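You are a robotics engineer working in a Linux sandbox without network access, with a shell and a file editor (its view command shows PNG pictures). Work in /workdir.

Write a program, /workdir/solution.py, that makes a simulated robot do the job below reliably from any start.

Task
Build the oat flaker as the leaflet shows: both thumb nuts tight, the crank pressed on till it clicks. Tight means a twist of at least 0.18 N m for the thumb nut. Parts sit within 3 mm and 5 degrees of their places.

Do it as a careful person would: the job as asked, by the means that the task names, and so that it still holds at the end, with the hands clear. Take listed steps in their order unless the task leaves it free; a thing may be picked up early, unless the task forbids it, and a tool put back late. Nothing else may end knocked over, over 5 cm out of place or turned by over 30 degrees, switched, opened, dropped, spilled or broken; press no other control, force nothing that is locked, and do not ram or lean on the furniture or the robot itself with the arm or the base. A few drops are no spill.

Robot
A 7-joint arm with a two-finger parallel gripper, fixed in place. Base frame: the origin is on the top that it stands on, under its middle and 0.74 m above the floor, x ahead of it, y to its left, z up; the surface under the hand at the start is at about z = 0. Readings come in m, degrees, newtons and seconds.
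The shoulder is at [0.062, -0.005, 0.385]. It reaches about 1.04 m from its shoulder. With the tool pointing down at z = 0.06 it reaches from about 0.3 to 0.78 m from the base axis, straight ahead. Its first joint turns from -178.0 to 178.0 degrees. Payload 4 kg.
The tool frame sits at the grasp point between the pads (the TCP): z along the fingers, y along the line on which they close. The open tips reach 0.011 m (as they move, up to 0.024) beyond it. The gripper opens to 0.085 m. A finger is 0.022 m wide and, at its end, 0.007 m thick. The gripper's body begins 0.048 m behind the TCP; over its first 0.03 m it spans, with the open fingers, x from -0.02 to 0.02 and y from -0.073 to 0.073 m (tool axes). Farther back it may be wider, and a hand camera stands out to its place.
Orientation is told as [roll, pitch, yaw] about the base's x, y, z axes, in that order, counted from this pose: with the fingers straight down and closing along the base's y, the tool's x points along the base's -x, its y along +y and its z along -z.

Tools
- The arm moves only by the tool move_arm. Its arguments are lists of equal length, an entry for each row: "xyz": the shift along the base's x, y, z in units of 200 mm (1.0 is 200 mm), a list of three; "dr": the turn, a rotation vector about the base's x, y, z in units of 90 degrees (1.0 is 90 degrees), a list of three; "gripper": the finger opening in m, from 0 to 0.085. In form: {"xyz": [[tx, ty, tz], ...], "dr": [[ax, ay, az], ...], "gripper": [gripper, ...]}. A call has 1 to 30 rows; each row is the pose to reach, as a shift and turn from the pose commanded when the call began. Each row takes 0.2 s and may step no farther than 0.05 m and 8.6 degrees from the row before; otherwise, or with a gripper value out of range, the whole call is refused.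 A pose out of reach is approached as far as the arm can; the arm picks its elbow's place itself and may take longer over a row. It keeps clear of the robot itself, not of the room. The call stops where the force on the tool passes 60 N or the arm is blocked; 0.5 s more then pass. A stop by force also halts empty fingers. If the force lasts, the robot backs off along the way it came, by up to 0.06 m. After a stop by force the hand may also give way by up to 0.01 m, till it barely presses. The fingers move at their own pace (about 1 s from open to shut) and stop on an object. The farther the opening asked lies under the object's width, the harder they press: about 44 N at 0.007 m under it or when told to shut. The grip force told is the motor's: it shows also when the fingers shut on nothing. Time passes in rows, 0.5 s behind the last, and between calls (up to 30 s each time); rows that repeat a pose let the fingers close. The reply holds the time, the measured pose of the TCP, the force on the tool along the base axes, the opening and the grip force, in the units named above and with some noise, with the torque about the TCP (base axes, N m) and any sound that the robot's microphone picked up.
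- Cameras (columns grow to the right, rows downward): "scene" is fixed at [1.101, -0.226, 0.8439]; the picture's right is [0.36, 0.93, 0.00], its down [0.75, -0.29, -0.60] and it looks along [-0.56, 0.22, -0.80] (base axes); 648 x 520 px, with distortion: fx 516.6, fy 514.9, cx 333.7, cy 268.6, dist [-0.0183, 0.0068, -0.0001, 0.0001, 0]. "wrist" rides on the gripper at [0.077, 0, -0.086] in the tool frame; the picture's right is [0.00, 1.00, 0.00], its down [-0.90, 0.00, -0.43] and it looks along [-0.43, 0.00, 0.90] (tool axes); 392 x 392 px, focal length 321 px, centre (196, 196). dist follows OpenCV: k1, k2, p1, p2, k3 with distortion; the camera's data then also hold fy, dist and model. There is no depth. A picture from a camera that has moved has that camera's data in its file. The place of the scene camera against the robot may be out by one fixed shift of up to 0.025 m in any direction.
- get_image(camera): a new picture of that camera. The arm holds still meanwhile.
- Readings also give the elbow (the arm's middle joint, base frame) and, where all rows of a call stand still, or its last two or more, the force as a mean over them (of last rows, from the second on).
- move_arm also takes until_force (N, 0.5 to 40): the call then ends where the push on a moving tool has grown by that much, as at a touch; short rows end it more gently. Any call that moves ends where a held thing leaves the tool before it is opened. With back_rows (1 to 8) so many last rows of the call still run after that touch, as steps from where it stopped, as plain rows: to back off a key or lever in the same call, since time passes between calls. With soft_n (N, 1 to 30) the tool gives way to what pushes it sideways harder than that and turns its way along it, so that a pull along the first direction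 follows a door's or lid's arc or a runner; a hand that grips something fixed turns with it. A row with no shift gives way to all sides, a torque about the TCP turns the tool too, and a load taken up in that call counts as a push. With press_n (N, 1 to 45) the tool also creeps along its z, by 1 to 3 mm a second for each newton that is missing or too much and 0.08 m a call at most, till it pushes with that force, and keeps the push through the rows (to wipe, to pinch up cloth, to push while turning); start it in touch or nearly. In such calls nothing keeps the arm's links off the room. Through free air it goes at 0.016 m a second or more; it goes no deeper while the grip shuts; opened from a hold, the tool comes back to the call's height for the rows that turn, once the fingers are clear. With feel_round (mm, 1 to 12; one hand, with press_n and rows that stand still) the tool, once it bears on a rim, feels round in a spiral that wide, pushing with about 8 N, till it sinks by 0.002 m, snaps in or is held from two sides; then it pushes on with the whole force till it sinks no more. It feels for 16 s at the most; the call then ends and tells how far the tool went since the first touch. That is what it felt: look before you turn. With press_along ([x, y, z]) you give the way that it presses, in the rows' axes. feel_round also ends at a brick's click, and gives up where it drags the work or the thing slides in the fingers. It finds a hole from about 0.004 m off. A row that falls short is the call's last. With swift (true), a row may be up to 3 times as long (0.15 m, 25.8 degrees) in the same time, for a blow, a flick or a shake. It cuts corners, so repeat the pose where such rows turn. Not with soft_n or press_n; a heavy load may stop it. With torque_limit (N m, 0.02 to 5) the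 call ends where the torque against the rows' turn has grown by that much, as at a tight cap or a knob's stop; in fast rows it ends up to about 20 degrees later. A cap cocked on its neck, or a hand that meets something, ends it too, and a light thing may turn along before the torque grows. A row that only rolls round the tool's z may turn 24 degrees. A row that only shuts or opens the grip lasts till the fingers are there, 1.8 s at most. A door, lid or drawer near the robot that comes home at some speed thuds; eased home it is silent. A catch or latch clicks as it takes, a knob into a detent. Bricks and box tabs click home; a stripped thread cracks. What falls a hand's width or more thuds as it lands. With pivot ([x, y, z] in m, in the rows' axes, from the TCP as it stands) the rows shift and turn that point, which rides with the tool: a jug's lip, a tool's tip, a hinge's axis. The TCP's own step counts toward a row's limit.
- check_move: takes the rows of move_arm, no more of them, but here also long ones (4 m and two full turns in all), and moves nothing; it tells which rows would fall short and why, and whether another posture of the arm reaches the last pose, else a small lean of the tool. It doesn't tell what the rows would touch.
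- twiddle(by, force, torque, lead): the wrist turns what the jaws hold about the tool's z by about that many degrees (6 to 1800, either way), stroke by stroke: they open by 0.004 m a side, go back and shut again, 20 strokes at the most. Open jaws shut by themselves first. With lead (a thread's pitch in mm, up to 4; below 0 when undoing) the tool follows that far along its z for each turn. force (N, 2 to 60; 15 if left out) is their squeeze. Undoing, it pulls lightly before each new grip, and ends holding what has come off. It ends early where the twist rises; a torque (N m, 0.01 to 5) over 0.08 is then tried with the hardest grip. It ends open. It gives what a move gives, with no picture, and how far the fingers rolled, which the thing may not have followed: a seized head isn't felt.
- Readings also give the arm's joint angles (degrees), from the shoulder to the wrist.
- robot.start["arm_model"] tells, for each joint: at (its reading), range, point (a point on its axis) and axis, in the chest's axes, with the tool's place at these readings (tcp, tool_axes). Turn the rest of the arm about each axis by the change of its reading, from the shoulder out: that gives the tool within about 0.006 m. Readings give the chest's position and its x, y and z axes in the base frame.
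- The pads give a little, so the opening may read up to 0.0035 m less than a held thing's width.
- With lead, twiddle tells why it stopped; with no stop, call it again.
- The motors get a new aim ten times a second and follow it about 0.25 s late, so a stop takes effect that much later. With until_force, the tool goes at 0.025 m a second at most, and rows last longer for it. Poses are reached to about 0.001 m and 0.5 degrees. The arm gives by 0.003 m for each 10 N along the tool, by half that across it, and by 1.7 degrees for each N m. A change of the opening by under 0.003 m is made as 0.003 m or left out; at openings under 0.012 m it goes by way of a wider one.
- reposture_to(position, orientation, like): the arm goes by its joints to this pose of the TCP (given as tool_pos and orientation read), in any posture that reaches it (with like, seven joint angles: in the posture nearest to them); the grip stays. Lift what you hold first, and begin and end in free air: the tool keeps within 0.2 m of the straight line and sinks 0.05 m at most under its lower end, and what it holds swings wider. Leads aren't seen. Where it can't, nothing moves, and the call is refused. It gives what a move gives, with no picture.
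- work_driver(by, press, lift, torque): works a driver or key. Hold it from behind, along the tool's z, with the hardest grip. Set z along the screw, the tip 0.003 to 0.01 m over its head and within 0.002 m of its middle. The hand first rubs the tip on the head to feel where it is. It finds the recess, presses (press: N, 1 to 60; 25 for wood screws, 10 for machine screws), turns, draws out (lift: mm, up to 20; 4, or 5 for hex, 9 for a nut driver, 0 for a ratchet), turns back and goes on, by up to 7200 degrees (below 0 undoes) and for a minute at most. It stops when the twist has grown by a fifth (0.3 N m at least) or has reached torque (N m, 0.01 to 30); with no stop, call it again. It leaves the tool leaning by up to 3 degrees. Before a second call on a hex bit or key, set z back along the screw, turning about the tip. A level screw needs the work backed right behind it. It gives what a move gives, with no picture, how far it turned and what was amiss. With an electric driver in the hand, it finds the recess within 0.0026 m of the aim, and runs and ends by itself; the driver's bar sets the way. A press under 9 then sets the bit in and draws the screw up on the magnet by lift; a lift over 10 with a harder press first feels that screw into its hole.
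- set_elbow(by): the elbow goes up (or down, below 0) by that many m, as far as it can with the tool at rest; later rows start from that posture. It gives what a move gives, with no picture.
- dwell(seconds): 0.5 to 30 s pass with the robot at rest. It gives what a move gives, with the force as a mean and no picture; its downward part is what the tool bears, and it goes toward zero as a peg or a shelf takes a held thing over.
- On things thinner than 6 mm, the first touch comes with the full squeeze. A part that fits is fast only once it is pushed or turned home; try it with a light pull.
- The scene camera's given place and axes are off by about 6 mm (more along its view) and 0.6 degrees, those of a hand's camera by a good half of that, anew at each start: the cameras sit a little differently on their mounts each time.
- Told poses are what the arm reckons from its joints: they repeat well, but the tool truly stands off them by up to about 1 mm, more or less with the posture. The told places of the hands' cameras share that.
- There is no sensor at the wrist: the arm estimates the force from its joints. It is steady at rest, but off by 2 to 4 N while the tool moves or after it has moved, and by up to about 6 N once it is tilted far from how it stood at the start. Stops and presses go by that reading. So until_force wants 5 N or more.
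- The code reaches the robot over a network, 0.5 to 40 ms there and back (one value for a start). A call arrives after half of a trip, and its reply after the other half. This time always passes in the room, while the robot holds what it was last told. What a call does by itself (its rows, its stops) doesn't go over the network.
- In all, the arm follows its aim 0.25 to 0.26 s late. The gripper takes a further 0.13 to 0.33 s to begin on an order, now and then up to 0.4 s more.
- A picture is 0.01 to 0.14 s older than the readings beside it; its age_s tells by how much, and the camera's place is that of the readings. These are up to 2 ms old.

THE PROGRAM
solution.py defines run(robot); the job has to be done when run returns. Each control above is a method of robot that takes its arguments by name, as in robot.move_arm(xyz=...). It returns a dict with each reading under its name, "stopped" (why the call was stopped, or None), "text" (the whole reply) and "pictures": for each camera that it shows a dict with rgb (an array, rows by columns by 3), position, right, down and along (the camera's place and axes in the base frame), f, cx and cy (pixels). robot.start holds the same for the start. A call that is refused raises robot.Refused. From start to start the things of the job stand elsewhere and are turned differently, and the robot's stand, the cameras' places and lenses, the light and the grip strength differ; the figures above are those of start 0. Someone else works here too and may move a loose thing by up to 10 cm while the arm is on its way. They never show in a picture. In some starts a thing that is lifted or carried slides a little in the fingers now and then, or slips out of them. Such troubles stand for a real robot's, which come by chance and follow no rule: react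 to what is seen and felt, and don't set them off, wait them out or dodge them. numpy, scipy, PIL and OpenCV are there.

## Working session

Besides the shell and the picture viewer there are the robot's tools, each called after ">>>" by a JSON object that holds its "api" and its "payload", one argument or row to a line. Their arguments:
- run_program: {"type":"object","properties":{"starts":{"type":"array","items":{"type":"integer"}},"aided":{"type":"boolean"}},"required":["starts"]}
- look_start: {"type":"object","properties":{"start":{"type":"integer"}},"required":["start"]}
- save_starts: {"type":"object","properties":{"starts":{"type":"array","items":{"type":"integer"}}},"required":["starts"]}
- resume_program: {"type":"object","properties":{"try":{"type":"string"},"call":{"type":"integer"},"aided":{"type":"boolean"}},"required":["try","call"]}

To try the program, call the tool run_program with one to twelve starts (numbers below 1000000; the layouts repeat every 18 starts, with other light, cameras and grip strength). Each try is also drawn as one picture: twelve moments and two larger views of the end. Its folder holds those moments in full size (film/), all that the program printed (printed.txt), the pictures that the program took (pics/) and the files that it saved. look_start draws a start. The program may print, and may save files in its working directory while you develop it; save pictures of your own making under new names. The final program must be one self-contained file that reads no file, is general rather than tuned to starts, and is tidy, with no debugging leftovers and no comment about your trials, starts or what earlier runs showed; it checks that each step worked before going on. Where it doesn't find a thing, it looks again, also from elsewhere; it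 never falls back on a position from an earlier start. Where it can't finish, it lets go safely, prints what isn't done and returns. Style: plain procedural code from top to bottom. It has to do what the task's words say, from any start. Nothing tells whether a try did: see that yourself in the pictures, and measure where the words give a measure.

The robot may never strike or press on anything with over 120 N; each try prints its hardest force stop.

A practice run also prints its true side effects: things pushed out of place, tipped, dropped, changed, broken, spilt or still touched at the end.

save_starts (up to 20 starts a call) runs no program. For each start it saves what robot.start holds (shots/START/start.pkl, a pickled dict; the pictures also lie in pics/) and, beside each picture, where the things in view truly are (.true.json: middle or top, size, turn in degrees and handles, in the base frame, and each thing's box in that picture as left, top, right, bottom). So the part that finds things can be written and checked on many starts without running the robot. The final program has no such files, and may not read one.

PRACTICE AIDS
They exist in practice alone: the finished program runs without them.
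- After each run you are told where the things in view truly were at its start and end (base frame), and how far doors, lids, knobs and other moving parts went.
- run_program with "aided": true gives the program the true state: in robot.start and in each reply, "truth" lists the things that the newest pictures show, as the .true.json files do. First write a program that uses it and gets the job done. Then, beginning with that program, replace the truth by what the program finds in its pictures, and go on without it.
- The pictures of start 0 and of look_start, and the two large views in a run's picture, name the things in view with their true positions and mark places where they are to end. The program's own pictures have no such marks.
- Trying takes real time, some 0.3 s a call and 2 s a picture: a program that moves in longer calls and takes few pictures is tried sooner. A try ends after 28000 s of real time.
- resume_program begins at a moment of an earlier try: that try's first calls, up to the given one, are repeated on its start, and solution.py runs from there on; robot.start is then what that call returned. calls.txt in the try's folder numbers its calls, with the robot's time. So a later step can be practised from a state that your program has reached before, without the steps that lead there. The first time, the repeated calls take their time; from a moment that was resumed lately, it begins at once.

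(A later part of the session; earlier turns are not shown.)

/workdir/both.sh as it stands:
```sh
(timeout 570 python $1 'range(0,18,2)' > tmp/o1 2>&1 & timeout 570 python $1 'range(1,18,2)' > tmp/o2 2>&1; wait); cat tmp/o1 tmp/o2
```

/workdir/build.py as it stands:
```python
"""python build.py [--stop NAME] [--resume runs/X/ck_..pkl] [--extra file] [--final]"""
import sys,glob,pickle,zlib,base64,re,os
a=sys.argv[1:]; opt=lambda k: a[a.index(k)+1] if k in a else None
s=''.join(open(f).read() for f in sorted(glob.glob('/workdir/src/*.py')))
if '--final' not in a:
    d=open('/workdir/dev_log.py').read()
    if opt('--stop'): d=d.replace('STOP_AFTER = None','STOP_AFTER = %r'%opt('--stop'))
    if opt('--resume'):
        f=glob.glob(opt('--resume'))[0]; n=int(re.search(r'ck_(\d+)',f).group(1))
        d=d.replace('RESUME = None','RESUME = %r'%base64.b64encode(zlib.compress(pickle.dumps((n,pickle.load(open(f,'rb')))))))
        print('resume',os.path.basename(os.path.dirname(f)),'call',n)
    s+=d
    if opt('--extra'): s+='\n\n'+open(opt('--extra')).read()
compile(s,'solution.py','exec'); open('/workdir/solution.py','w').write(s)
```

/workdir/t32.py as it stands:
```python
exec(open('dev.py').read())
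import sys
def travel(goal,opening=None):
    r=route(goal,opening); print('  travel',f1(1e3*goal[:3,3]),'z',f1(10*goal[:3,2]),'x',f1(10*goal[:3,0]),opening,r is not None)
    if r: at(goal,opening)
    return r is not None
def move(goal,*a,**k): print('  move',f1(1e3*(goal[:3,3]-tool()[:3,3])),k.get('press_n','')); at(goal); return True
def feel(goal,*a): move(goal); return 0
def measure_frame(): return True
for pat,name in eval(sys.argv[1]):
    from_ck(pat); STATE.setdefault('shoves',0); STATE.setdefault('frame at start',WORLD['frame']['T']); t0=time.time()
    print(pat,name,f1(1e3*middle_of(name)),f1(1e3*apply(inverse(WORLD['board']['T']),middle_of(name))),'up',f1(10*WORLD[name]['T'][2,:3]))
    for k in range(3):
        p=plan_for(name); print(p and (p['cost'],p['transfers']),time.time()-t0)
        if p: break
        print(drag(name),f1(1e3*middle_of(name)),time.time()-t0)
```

```bash
cd /workdir && cat t1.py && bash both.sh t1.py 2>&1 | cut -c1-200 | tail -50
```

```text
exec(open('dev.py').read())
import sys
PARTS=list(KINDS.items())
def verdict(name,kind,tr,q):
    t=min([t for t in tr if KIND[t['name']]==kind],key=lambda t:np.linalg.norm(middle_of(name)-t['centre']))
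    e=np.linalg.norm(middle_of(name)-t['centre'])*1e3; tilt=angle(WORLD[name]['T'][:3,2],Z)
    if kind=='keeper': tilt=min(tilt,180-tilt)
    bad=e>4 or (abs(tilt-t['tilt'])>7 and 'roller' not in kind and kind!='crank')
    if kind in('frame','scoop','drive roller'): bad|=angle(WORLD[name]['T'][:3,0],truth_pose(t)[:3,0])>8
    return f" {name[:3]}{q:.2f}"+(f"(**{e:.0f}mm {tilt:.0f}/{t['tilt']}**)" if bad else '')
for i in eval(sys.argv[1]):
    d=data_of(i); t0=time.time(); views=d['survey']
    tr=truth_of(i)
    find_board(views); find_leaflet(views)
    for n in ('frame','hopper','bridge','lid'): find(n,views)
    calibrate(views+d['frame'],[n for n in ('board','frame','hopper','bridge','lid') if n in WORLD]); t1=time.time()-t0
    m1=STATE['mount']
    msg=''
    for n in ('board','leaflet'):
        t=[t for t in tr if KIND[t['name']]==n]
        if t: msg+=f" {n} {np.linalg.norm(middle_of(n)[:2]-t[0]['centre'][:2])*1e3:.0f}mm"
    msg+='\n   '
    for name,kind in PARTS:
        q=find(name,views+d['frame'] if name=='frame' else views)
        msg+=verdict(name,kind,tr,q) if name in WORLD else f' **{name} MISSING {q:.2f}**'
    calibrate(views+d['frame'],['board']+[n for n,_ in PARTS if n in WORLD])
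    msg+='\n    close:'
    for t,vs in d['close']:
        kind=KIND[t['name']]; c=[n for n,k in PARTS if k==kind and n in WORLD]
        if not c: continue
        name=min(c,key=lambda n:np.linalg.norm(middle_of(n)-t['centre']))
        r=recognise(name,np.array(t['centre'])+0.003,vs,0.005); T,q=r['T'],r['quality']
        if T is not None: put(name,kind,T)
        msg+=verdict(name,kind,tr,q)
    print(i,f'{t1:.0f}s {time.time()-t0:.0f}s',np.round(difference(inverse(m1)@STATE['mount'],pose())*[57.3,57.3,57.3,1e3,1e3,1e3],1),msg,flush=True)
    pickle.dump((STATE['mount'],dict(WORLD)),open(f'tmp/w{i}.pkl','wb'))
    fra0.89 sco0.90 hop0.97 cra0.99 dri0.92 bri0.90 lid0.91 nut0.95 nut0.97 kee0.94 kee0.94 bea0.92 bea0.88 idl0.75
    close: idl0.72 cra0.84
4 7s 27s [-0.  -0.   0.  -0.  -0.1  0.1]  board 0mm leaflet 7mm
    fra0.83 sco0.89 hop0.97 cra0.83 dri0.92 bri0.92 lid0.89 nut0.96 nut0.91 kee0.92 kee0.95 bea0.97 bea0.97 idl0.78
    close: idl0.83 cra0.82
6 7s 29s [-0.  -0.   0.   0.1 -0.5  0.2]  board 1mm leaflet 8mm
    fra0.86 sco0.90 hop0.96 cra0.81 dri0.91 bri0.92 lid0.93 nut0.94 nut0.86 kee0.87 kee1.03 bea0.88 bea0.93 idl0.88
    close: kee0.94 idl0.79 nut0.83 cra0.82
8 7s 27s [ 0.   0.  -0.  -0.1  0.3  0.1]  board 1mm leaflet 7mm
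    fra0.89 sco0.87 hop0.97 cra0.85 dri0.95 bri0.91 lid0.81 nut0.96 nut0.96 kee0.97 kee0.99 bea0.96 bea0.96 idl0.79
    close: idl0.83 lid0.86 cra0.81
10 7s 29s [-0.1  0.  -0.  -0.2 -0.7  0. ]  board 1mm leaflet 3mm
    fra0.85 sco0.89 hop0.97 cra0.92 dri0.88 bri0.92 lid0.93 nut0.93 nut0.79 kee0.94 kee0.97 bea0.90 bea0.93 idl0.78
    close: idl0.89 nut0.92 cra0.85
12 7s 33s [-0.  -0.  -0.   0.3 -0.3  0.1]  board 0mm
    fra0.93 sco0.91 hop0.96 cra1.02 dri0.92 bri0.93 lid0.93 nut0.94 nut0.96 kee0.99 kee1.00 bea0.87 bea0.81 idl0.85
    close: bea0.86 idl0.86 cra0.89
14 7s 28s [ 0.1 -0.   0.   0.1  0.2  0.1]  board 1mm leaflet 3mm
    fra0.87 sco0.87 hop0.97 cra0.87 dri0.94 bri0.92 lid0.92 nut0.96 nut0.81 kee0.92 kee0.79 bea0.90 bea0.92 idl0.80
    close: kee0.88 idl0.82 cra0.89
16 7s 32s [-0.  -0.1  0.   0.7 -0.4  0.2]  board 1mm leaflet 3mm
    fra0.90 sco0.89 hop1.03 cra0.90 dri0.92 bri0.90 lid0.94 nut0.97 nut0.74(**1mm 0/180**) kee0.98 kee0.94 bea0.92 bea0.87 idl0.83
    close: idl0.77 nut0.84 cra0.87
1 8s 31s [ 0.   0.  -0.   0.1  0.1  0.1]  board 1mm leaflet 3mm
    fra0.88 sco0.87 hop0.96 cra0.85 dri0.92 bri0.91 lid0.94 nut0.96 nut0.95 kee0.97 kee0.97 bea0.93 bea0.93 idl0.85
    close: bea0.89 idl0.90 cra0.92
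3 8s 32s [-0.  -0.  -0.   0.2 -0.1  0.1]  board 2mm leaflet 3mm
    fra0.89 sco0.94 hop1.01 cra0.91 dri0.93 bri0.93 lid0.95 nut0.96 nut0.84 kee1.01 kee0.98 bea0.85 bea0.94 idl0.89
    close: bea0.89 idl0.82 nut0.84 cra0.92
5 8s 34s [ 0.  -0.   0.   0.1  0.1 -0. ]  board 1mm leaflet 1mm
    fra0.91 sco0.89 hop0.97 cra0.92 dri0.92 bri0.91 lid0.92 nut0.98 nut0.83 kee0.92 kee0.76 bea0.93 bea0.93 idl0.80
    close: kee0.95 bea0.93 kee0.80 idl0.86 nut0.90 cra0.87
7 8s 28s [-0.  -0.  -0.   0.  -0.2  0.1]  board 2mm leaflet 4mm
    fra0.86 sco0.88 hop0.95 cra0.85 dri0.89 bri0.95 lid0.88 nut0.95 nut0.83 kee0.97 kee0.93 bea0.90 bea0.92 idl0.82
    close: idl0.80 nut0.86 cra0.90
9 10s 35s [-0.   0.   0.  -0.2 -0.4  0. ]  board 1mm leaflet 3mm
    fra0.91 sco0.84 hop0.90 cra0.84 dri0.89 bri0.91 lid0.78 nut0.87 nut0.89 kee0.94 kee0.93 bea0.87 bea0.92 idl0.73
    close: idl0.76 lid0.77 cra0.88
11 8s 35s [-0.  -0.  -0.   0.4 -0.3  0. ]  board 2mm leaflet 7mm
    fra0.86 sco0.91 hop0.98 cra0.99 dri0.78(**27mm 0/90**) bri0.74 lid0.81 nut0.97 nut0.74(**5mm 90/90**) kee0.95 kee0.86 bea0.86 bea0.92 idl0.87
    close: idl0.75 lid0.92 nut0.86 cra0.82
13 7s 29s [-0.   0.  -0.  -0.4 -0.2  0.1]  board 2mm leaflet 6mm
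    fra0.91 sco0.92 hop1.01 cra0.93 dri0.91 bri0.90 lid0.91 nut0.90 nut0.81 kee0.97 kee0.88 bea0.90 bea0.89 idl0.82
    close: idl0.84 nut0.93 nut0.91 cra0.85
15 7s 29s [-0.1  0.  -0.  -0.3 -0.4  0.1]  board 1mm leaflet 1mm
    fra0.89 sco0.87 hop0.94 cra0.85 dri0.92 bri0.90 lid0.92 nut0.97 nut0.92 kee0.95 kee0.98 bea0.97 bea0.88 idl0.82
    close: idl0.80 cra0.87
17 9s 30s [-0.  -0.1 -0.   0.5 -0.2  0.1]  board 0mm
    fra0.90 sco0.90 hop0.94 cra1.00 dri0.91 bri0.93 lid0.90 nut0.96 nut0.90 kee1.01 kee0.93 bea0.90 bea0.94 idl0.81
    close: idl0.78 lid0.90 cra0.90
```

```bash
cd /workdir && cat src/60_search.py && sed -n '/^def colouring/,/^def /p' src/*.py && diff <(cat tmp/src_025/50_fit.py) src/50_fit.py
```

```text
# ---------------------------------------------------------------- finding things

# The directions of a part that may point down when it lies at rest; the usual one comes first.
UNDERSIDES = {"frame": [-Z], "scoop": [-Z, X, -X, Z], "bearing": [-Z, X, Z, Y], "keeper": [-Z, X, Y],
              "idle roller": [-Z], "drive roller": [-Z], "bridge": [-Z], "nut": [-Z, X, Z],
              "hopper": [-Z, unit([1, 0, -0.45]), Z], "lid": [-Z, unit([0.7, 0, 0.7])], "crank": [-Y, Y]}
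MAIN_COLOUR = {"frame": "wood", "hopper": "green", "scoop": "green", "crank": "red", "drive roller": "brass",
               "bridge": "wood", "lid": "wood", "nut": "brass", "keeper": "black", "bearing": "white",
               "idle roller": "steel"}
RANDOM = np.random.default_rng(0)


def evidence(view, colour, skip):
    """The colour maps from -1 (against) to 1 (for), and 0 where something else is known to be."""
    free = np.zeros(view["size"][::-1], np.uint8)
    free[2:-2, 2:-2] = 1
    known = [(MODELS[thing["kind"]], thing["T"]) for name, thing in WORLD.items()
             if thing["kind"] in MAIN_COLOUR and name not in skip]
    for shape, T in known + [(hand_shape(view["opening"])["model"], view["tool"]), *view["holding"]]:
        for s in shape["solids"] * (id(shape) not in skip):
            corners = apply(inverse(eye_of(view)) @ T, s["corners"])
            if corners[:, 2].max() > 0.02:
                corners[:, 2] = corners[:, 2].clip(0.02)
                cv2.fillConvexPoly(free, cv2.convexHull(np.round(project(view, corners)).astype(np.int32)), 0)
    maps = view["colours"].reshape(len(COLOURS), *free.shape)
    stands_out = 0.62 * view["on board"] * (1 - maps[COLOURS.index("board")])
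    maps = (2 * np.maximum(maps, np.maximum(maps[COLOURS.index(colour)], stands_out)) - 1) * cv2.erode(free, np.ones((3, 3)))
    return cv2.GaussianBlur(maps.reshape(view["colours"].shape), (0, 0), 1)


def silhouette_scores(shape, turns, middles, views, maps):
    """For many poses: how far the evidence is for a model within its silhouette and against it just outside."""
    points, areas, colours = shape["patches"]
    grow = 1 + 0.008 / np.ptp(shape["corners"], axis=0)
    points = np.float32(np.vstack([points - shape["middle"], (points - shape["middle"]) * grow]))
    areas, colours = np.float32(np.vstack([areas, areas * grow.prod() / grow])), np.tile(colours, 2)
    signs, shares = [np.repeat(pair, len(points) // 2) for pair in ((1.7, -0.7), (0.3, 0.7))]
    scores, totals = np.zeros((2, len(turns)))
    for view, image in zip(views, maps):
        back = inverse(eye_of(view))
        R = np.float32((back[:3, :3] @ turns).transpose(0, 2, 1))
        at = points @ R + np.float32(apply(back, middles))[:, None]
        size = np.maximum(0, -np.einsum("nij,nij->ni", areas @ R, at)) / at[..., 2].clip(0.05)
        uv = np.clip(project(view, at), 0, view["size"] - 1) + colours[:, None] * (0, view["size"][1])
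        said = sample(image, uv)
        scores += (size * said) @ signs
        totals += (size * (0.15 + 0.85 * np.abs(said))) @ shares
    return scores / (totals + 1e-9)


def floor_gaps(shape, turns, middles, count=150):
    """For many poses: how far a part is above the board, or above the table where the board isn't."""
    points = np.vstack([p[::1 + len(p) // count] for p in (shape["point"], shape["corners"])]) - shape["middle"]
    points = apply(inverse(WORLD["board"]["T"]), points @ turns.transpose(0, 2, 1) + middles[:, None])
    inside = 0.02 - np.linalg.norm(np.maximum(np.abs(points[..., :2]) - (0.41, 0.1), 0), axis=-1)
    return (points[..., 2] - BOARD_TOP * ramp(inside, 0, 2 * MM)).min(1)


def settled(shape, T):
    """The pose that a part would sink into from this one, by tilting alone."""
    R, middle, step = T[:3, :3], apply(T, shape["middle"]), 5
    axes = np.array([ORIGIN] + [heading(a) for a in range(0, 360, 15)])
    for _ in range(40):
        turns = Rotation.from_rotvec(axes * step, degrees=True).as_matrix() @ R
        gaps = floor_gaps(shape, turns, np.tile(middle, (len(axes), 1)), 600)
        R, step = turns[gaps.argmax()], step if gaps.max() > gaps[0] + 0.002 * MM else step / 2
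        if step < 0.1:
            break
    return pose(middle - gaps.max() * Z - R @ shape["middle"], R)


def search(kind, underside, centre, spread, views, maps, lean, lift, count=200):
    """The pose near a centre whose silhouette suits best, with that side down and leaning about so much.

    The part is kept `lift` above the floor, or at any height if that is None."""
    shape = MODELS[kind]
    level = Rotation.from_matrix(aligning(underside, -Z))
    turns = Rotation.from_rotvec(np.linspace(0, 360, count)[:, None] * Z, degrees=True) * level
    middles, wobble = np.tile(centre, (count, 1)), np.array([lean, lean, 14.0])
    for step in range(12 if lean else 8):
        changed = ((np.arange(count) >= 10) | (step == 0))[:, None]
        turns = Rotation.from_rotvec(RANDOM.normal(size=(count, 3)) * wobble * changed, degrees=True) * turns
        middles = middles + RANDOM.normal(size=(count, 3)) * spread * changed
        if lift is not None:
            middles[:, 2] += lift - floor_gaps(shape, turns.as_matrix(), middles)
        scores = silhouette_scores(shape, turns.as_matrix(), middles, views, maps)
        best = np.argsort(-scores)[np.arange(count) % 20]
        turns, middles, spread, wobble = turns[best], middles[best], (0.77 if lean else 0.68) * spread, 0.8 * wobble
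    R = turns[0].as_matrix()
    return pose(middles[0] - R @ shape["middle"], R), scores[best[0]]


def views_of(point, views):
    """The last few of the views that have the point in them."""
    return [view for view in views if in_picture(view, pixels(view, point), 0)][-5:]


def twins(kind, T):
    """A pose, and those that give nearly the same silhouette."""
    middle = pose(MODELS[kind]["middle"])
    changes = {"frame": [turn(Z, a) for a in (90, 180, 270)], "drive roller": [turn(Z, 180)], "scoop": [turn(Z, 180)],
               "bearing": [middle @ turn(Y, 180) @ inverse(middle)], "nut": [middle @ turn(Y, 180) @ inverse(middle)]}
    return [T] + [T @ change for change in changes.get(kind, ())]


def judge(name, kind, T, views, maps, prior, bonus):
    """Fits a guess and rates it by its edges and its silhouette; likely ways of lying count more."""
    shape = MODELS[kind]
    T, edges = fit(kind, T, views, (name,), prior)
    turns, middles = T[None, :3, :3], apply(T, shape["middle"])[None]
    quality = max(edges - 0.2, (edges + silhouette_scores(shape, turns, middles, views, maps)[0]) / 2)
    movable = [other for other in WORLD if other == name or other not in ("leaflet", "stand", "frame")]
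    quality -= 0.4 * ramp(clearance(apply(T, shape["skin"]), movable, MM), -5 * MM, -10 * MM)
    usual = angle(T[:3, :3] @ UNDERSIDES[kind][0], -Z) < 45 or (kind == "keeper" and T[2, 2] < -0.7)
    sunk = ramp(floor_gaps(shape, turns, middles)[0], -2 * MM, -6 * MM)
    astray = ramp(off_board(middles[0]), 0.05, 0.1)
    return {"T": T, "quality": quality, "score": quality + bonus + 0.04 * usual - 0.1 * sunk - 0.15 * astray}


NOTHING = {"T": None, "quality": 0, "score": 0}


def recognise(name, centre, views, spread=0.01, anywhere=False):
    """Tries each way that a part may lie near a point, and gives the best."""
    kind, views = KINDS[name], views_of(centre, views)
    if len(views) < 2:
        return NOTHING
    maps = [evidence(view, MAIN_COLOUR[kind], (name,)) for view in views]
    lifts = (8 * MM, 0) if kind == "bridge" else (0,)
    ways = [(side, 0, lift) for side in UNDERSIDES[kind] for lift in lifts]
    if anywhere or kind == "frame" or abs(off_board(centre)) < MODELS[kind]["radius"] + 2 * spread:
        ways += [(side, 2 if kind == "frame" else 14, None if anywhere else 0) for side in UNDERSIDES[kind]]
    results = [search(kind, side, centre, spread, views, maps, lean, lift) for side, lean, lift in ways]
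    enough = max(0.15, max(score for _, score in results) - 0.2)
    judged = []
    if name in WORLD and np.linalg.norm(middle_of(name) - centre) < 0.015:
        T = WORLD[name]["T"]
        upright = np.abs(T[2, :3]).max() > 0.999 or "roller" in kind
        results.append((T, 1))
        ways.append((Z, 0 if upright else 1, 0))
    for (found, score), (side, lean, _) in zip(results, ways):
        for T in twins(kind, found) if score > enough else ():
            if lean or kind == "frame" or np.abs(side).max() < 1:
                judged.append(judge(name, kind, T, views, maps, trust(8, 6), 0.1 * (kind == "frame")))
            else:
                judged.append(judge(name, kind, T, views, maps, trust((0.2, 0.2, 10), (10, 10, 0.3)), 0.1))
            if lean and kind != "frame":
                T = settled(MODELS[kind], judged[-1]["T"])
                if gap(T, judged[-1]["T"])[1] < 50:
                    judged.append(judge(name, kind, T, views, maps, trust((0.4, 0.4, 10), (10, 10, 0.4)), 0.08))
    return max(judged + [NOTHING], key=lambda result: result["score"])


def edges_explained(shape, poses, views, skip):
    """For each of the poses: which share of the pictures' edges, where any of them shows the model, lies on its outline."""
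    shares = np.zeros(len(poses))
    for view in views:
        tone, region = 16 * np.sqrt(view["rgb"] + 10), np.zeros(view["size"][::-1], np.uint8)
        for T in poses:
            cv2.fillConvexPoly(region, cv2.convexHull(np.round(pixels(view, apply(T, shape["corners"]))).astype(np.int32)), 1)
        slope = np.linalg.norm(np.dstack([cv2.Sobel(tone, -1, 1, 0), cv2.Sobel(tone, -1, 0, 1)]), axis=2) / 4
        edges = ramp(slope, 5, 20) * cv2.dilate(region, np.ones((3, 3)))
        for k, T in enumerate(poses):
            index, drawn = outline(shape, T, view, skip)[0], np.ones(4 * view["size"][::-1], np.uint8)
            ends = shape["point"][index, None] + shape["tangent"][index, None] * [[-1.1 * MM], [1.1 * MM]]
            cv2.polylines(drawn, list(np.round(4 * pixels(view, apply(T, ends))).astype(np.int32)), False, 0)
            near = ramp(cv2.distanceTransform(drawn, cv2.DIST_L2, 3)[::4, ::4] / 4, 2.5, 1)
            shares[k] += (edges * near).sum() / (edges.sum() + 1) / len(views)
    return shares


def which_way_round(name, T, views):
    """A nut or a bearing bar looks much the same when turned over: the better of the two ways, and by how much it is."""
    kind, shape = KINDS[name], MODELS[KINDS[name]]
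    on_edge = kind == "nut" and abs(T[2, 2]) < 0.9
    changes = list(itertools.product((0, 9, -9), (0, 2, -2, 4, -4), (0, 2.5, -2.5))) if on_edge else [(0, 0, 0)]
    pivot, guesses = pose(shape["middle"]), []
    for twin in twins(kind, T):
        resting = settled(shape, twin)
        flat = abs(resting[2, 2]) < 0.02 or np.abs(resting[2, :3]).max() > 0.999
        guesses.append((twin, trust(4, 4), 0))
        for yaw, along, aside in changes:
            change = pose((along * Z + aside * np.cross(Z, resting[2, :3])) * MM, spin(resting[2, :3], yaw))
            guesses.append((resting @ pivot @ change @ inverse(pivot), trust((0.3, 0.3, 10), (10, 10, 0.3)), 0.12 * flat))
    poses, met = zip(*[fit(kind, guess, views, (name,), prior, (3, 2, 2, 1.5, 1.5, 1, 1)) for guess, prior, _ in guesses])
    merits = edges_explained(shape, poses, views, (name,)) + met + [bonus for _, _, bonus in guesses]
    return poses[merits.argmax()], np.ptp(merits.reshape(2, -1).max(1))


def likely_places(name, kind, views, count):
    """Where on and round the board the views agree that a part's colour is."""
    shape, cell = MODELS[kind], 0.004
    us, vs = np.meshgrid(np.arange(-0.54, 0.54, cell), np.arange(-0.27, 0.27, cell))
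    grid = apply(WORLD["board"]["T"], np.dstack([us, vs, np.full(us.shape, BOARD_TOP + min(shape["radius"] / 2, 0.05) - 0.006)]))
    votes, voters = np.zeros(us.shape), np.full(us.shape, 0.5)
    for view in views:
        image = np.vsplit(evidence(view, MAIN_COLOUR[kind], (name,)), len(COLOURS))[COLOURS.index(MAIN_COLOUR[kind])]
        vote = sample(image, pixels(view, grid))
        votes, voters = votes + vote.clip(0), voters + np.abs(vote)
    size = {"frame": 0.035, "hopper": 0.015, "scoop": 0.018, "bridge": 0.015, "lid": 0.015}.get(kind, 0.007) / cell
    share = votes / voters
    peaks = cv2.GaussianBlur(share, (0, 0), size) - 0.8 * cv2.GaussianBlur(share, (0, 0), 2.5 * size)
    for other in ("leaflet", "stand"):
        if other in WORLD:
            peaks[distance(shape_of(other), apply(inverse(WORLD[other]["T"]), grid.reshape(-1, 3))).reshape(us.shape) < 0] = 0
    places = []
    while len(places) < count and peaks.max() > 0.06:
        places.append(grid.reshape(-1, 3)[peaks.argmax()])
        peaks[np.linalg.norm(grid - places[-1], axis=2) < max(0.03, 0.8 * shape["radius"])] = 0
    return places


def find(name, views):
    """Searches the views for a part; notes it if it is there."""
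    kind, best = KINDS[name], NOTHING
    for place in likely_places(name, kind, views, 6):
        best = max(best, recognise(name, place, views), key=lambda result: result["score"])
        if best["quality"] > 0.78:
            break
    if best["quality"] > 0.45:
        put(name, kind, best["T"])
    return best["quality"]


LEVEL = trust((0.01, 0.01, 5), (50, 50, 0.01))


def find_board(views):
    guesses = [WORLD["board"]["T"] @ pose(X * along) for along in (-0.03, 0, 0.03)]
    fits = [fit("board", T, views, ("board",), LEVEL, (18, 14, 10, 8, 6, 4, 3, 2, 1.5)) for T in guesses]
    put("board", "board", max(fits, key=lambda found: found[1])[0])
    for view in views:
        sort_colours(view)


def find_leaflet(views):
    """The leaflet stands along one side of the board: the side where green drawings show."""
    sheet = np.mgrid[-0.2:0.2:60j, 0.19:0.3:20j, 0:0:1j].reshape(3, -1).T
    sheet[:, 2] = 2 * (sheet[:, 1] - 0.19)
    sides = [WORLD["board"]["T"] @ turn(Z, a) for a in (0, 180)]
    green = np.zeros(2)
    for (k, side), view in itertools.product(enumerate(sides), views):
        uv = pixels(view, apply(side, sheet))
        shown = in_picture(view, uv) & ~covered(view, apply(side, sheet))
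        green[k] += shown @ sample(view["colours"], (uv + (0, COLOURS.index("green") * view["size"][1]))[None])[0]
    fits = [fit("leaflet", sides[green.argmax()] @ pose((along, out, 0)), views, ("leaflet",), LEVEL, (12, 8, 5, 3, 2, 1.5))
            for along in np.arange(-0.12, 0.13, 0.04) for out in (0.165, 0.195, 0.225)]
    put("leaflet", "leaflet", max(fits, key=lambda found: found[1])[0])
def colouring(kind, T, views, skip):
    """How far the faces of a model that the views show have its main colour, from 0 to 1."""
    shape = MODELS[kind]
    main = shape["patches"][2] == COLOURS.index(MAIN_COLOUR.get(kind, "board" if kind == "board" else "white"))
    points, areas, colours = [rows[main] for rows in shape["patches"]]
    good = total = 0
    for view in views:
        eye = apply(inverse(T), eye_of(view)[:3, 3])
        uv = pixels(view, apply(T, points))
        size = (unit(eye - points) * unit(areas)).sum(1).clip(0) * in_picture(view, uv)
        size *= ~blocked(shape, points, eye, -0.3 * MM) & ~covered(view, apply(T, points), skip)
        good += size @ sample(view["colours"], (uv + colours[:, None] * (0, view["size"][1]))[None])[0]
        total += size.sum()
    return (good + 0.4) / (total + 1)


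def fit(kind, T, views, skip=(), prior=trust(10, 10), reaches=(6, 4, 3, 2, 2, 1.5, 1.5, 1, 1)):
130c130
<     return good / (total + 1)
---
>     return (good + 0.4) / (total + 1)
```

```bash
cd /workdir && python build.py && cp -r src tmp/src_026
```

```text
(no output)
```

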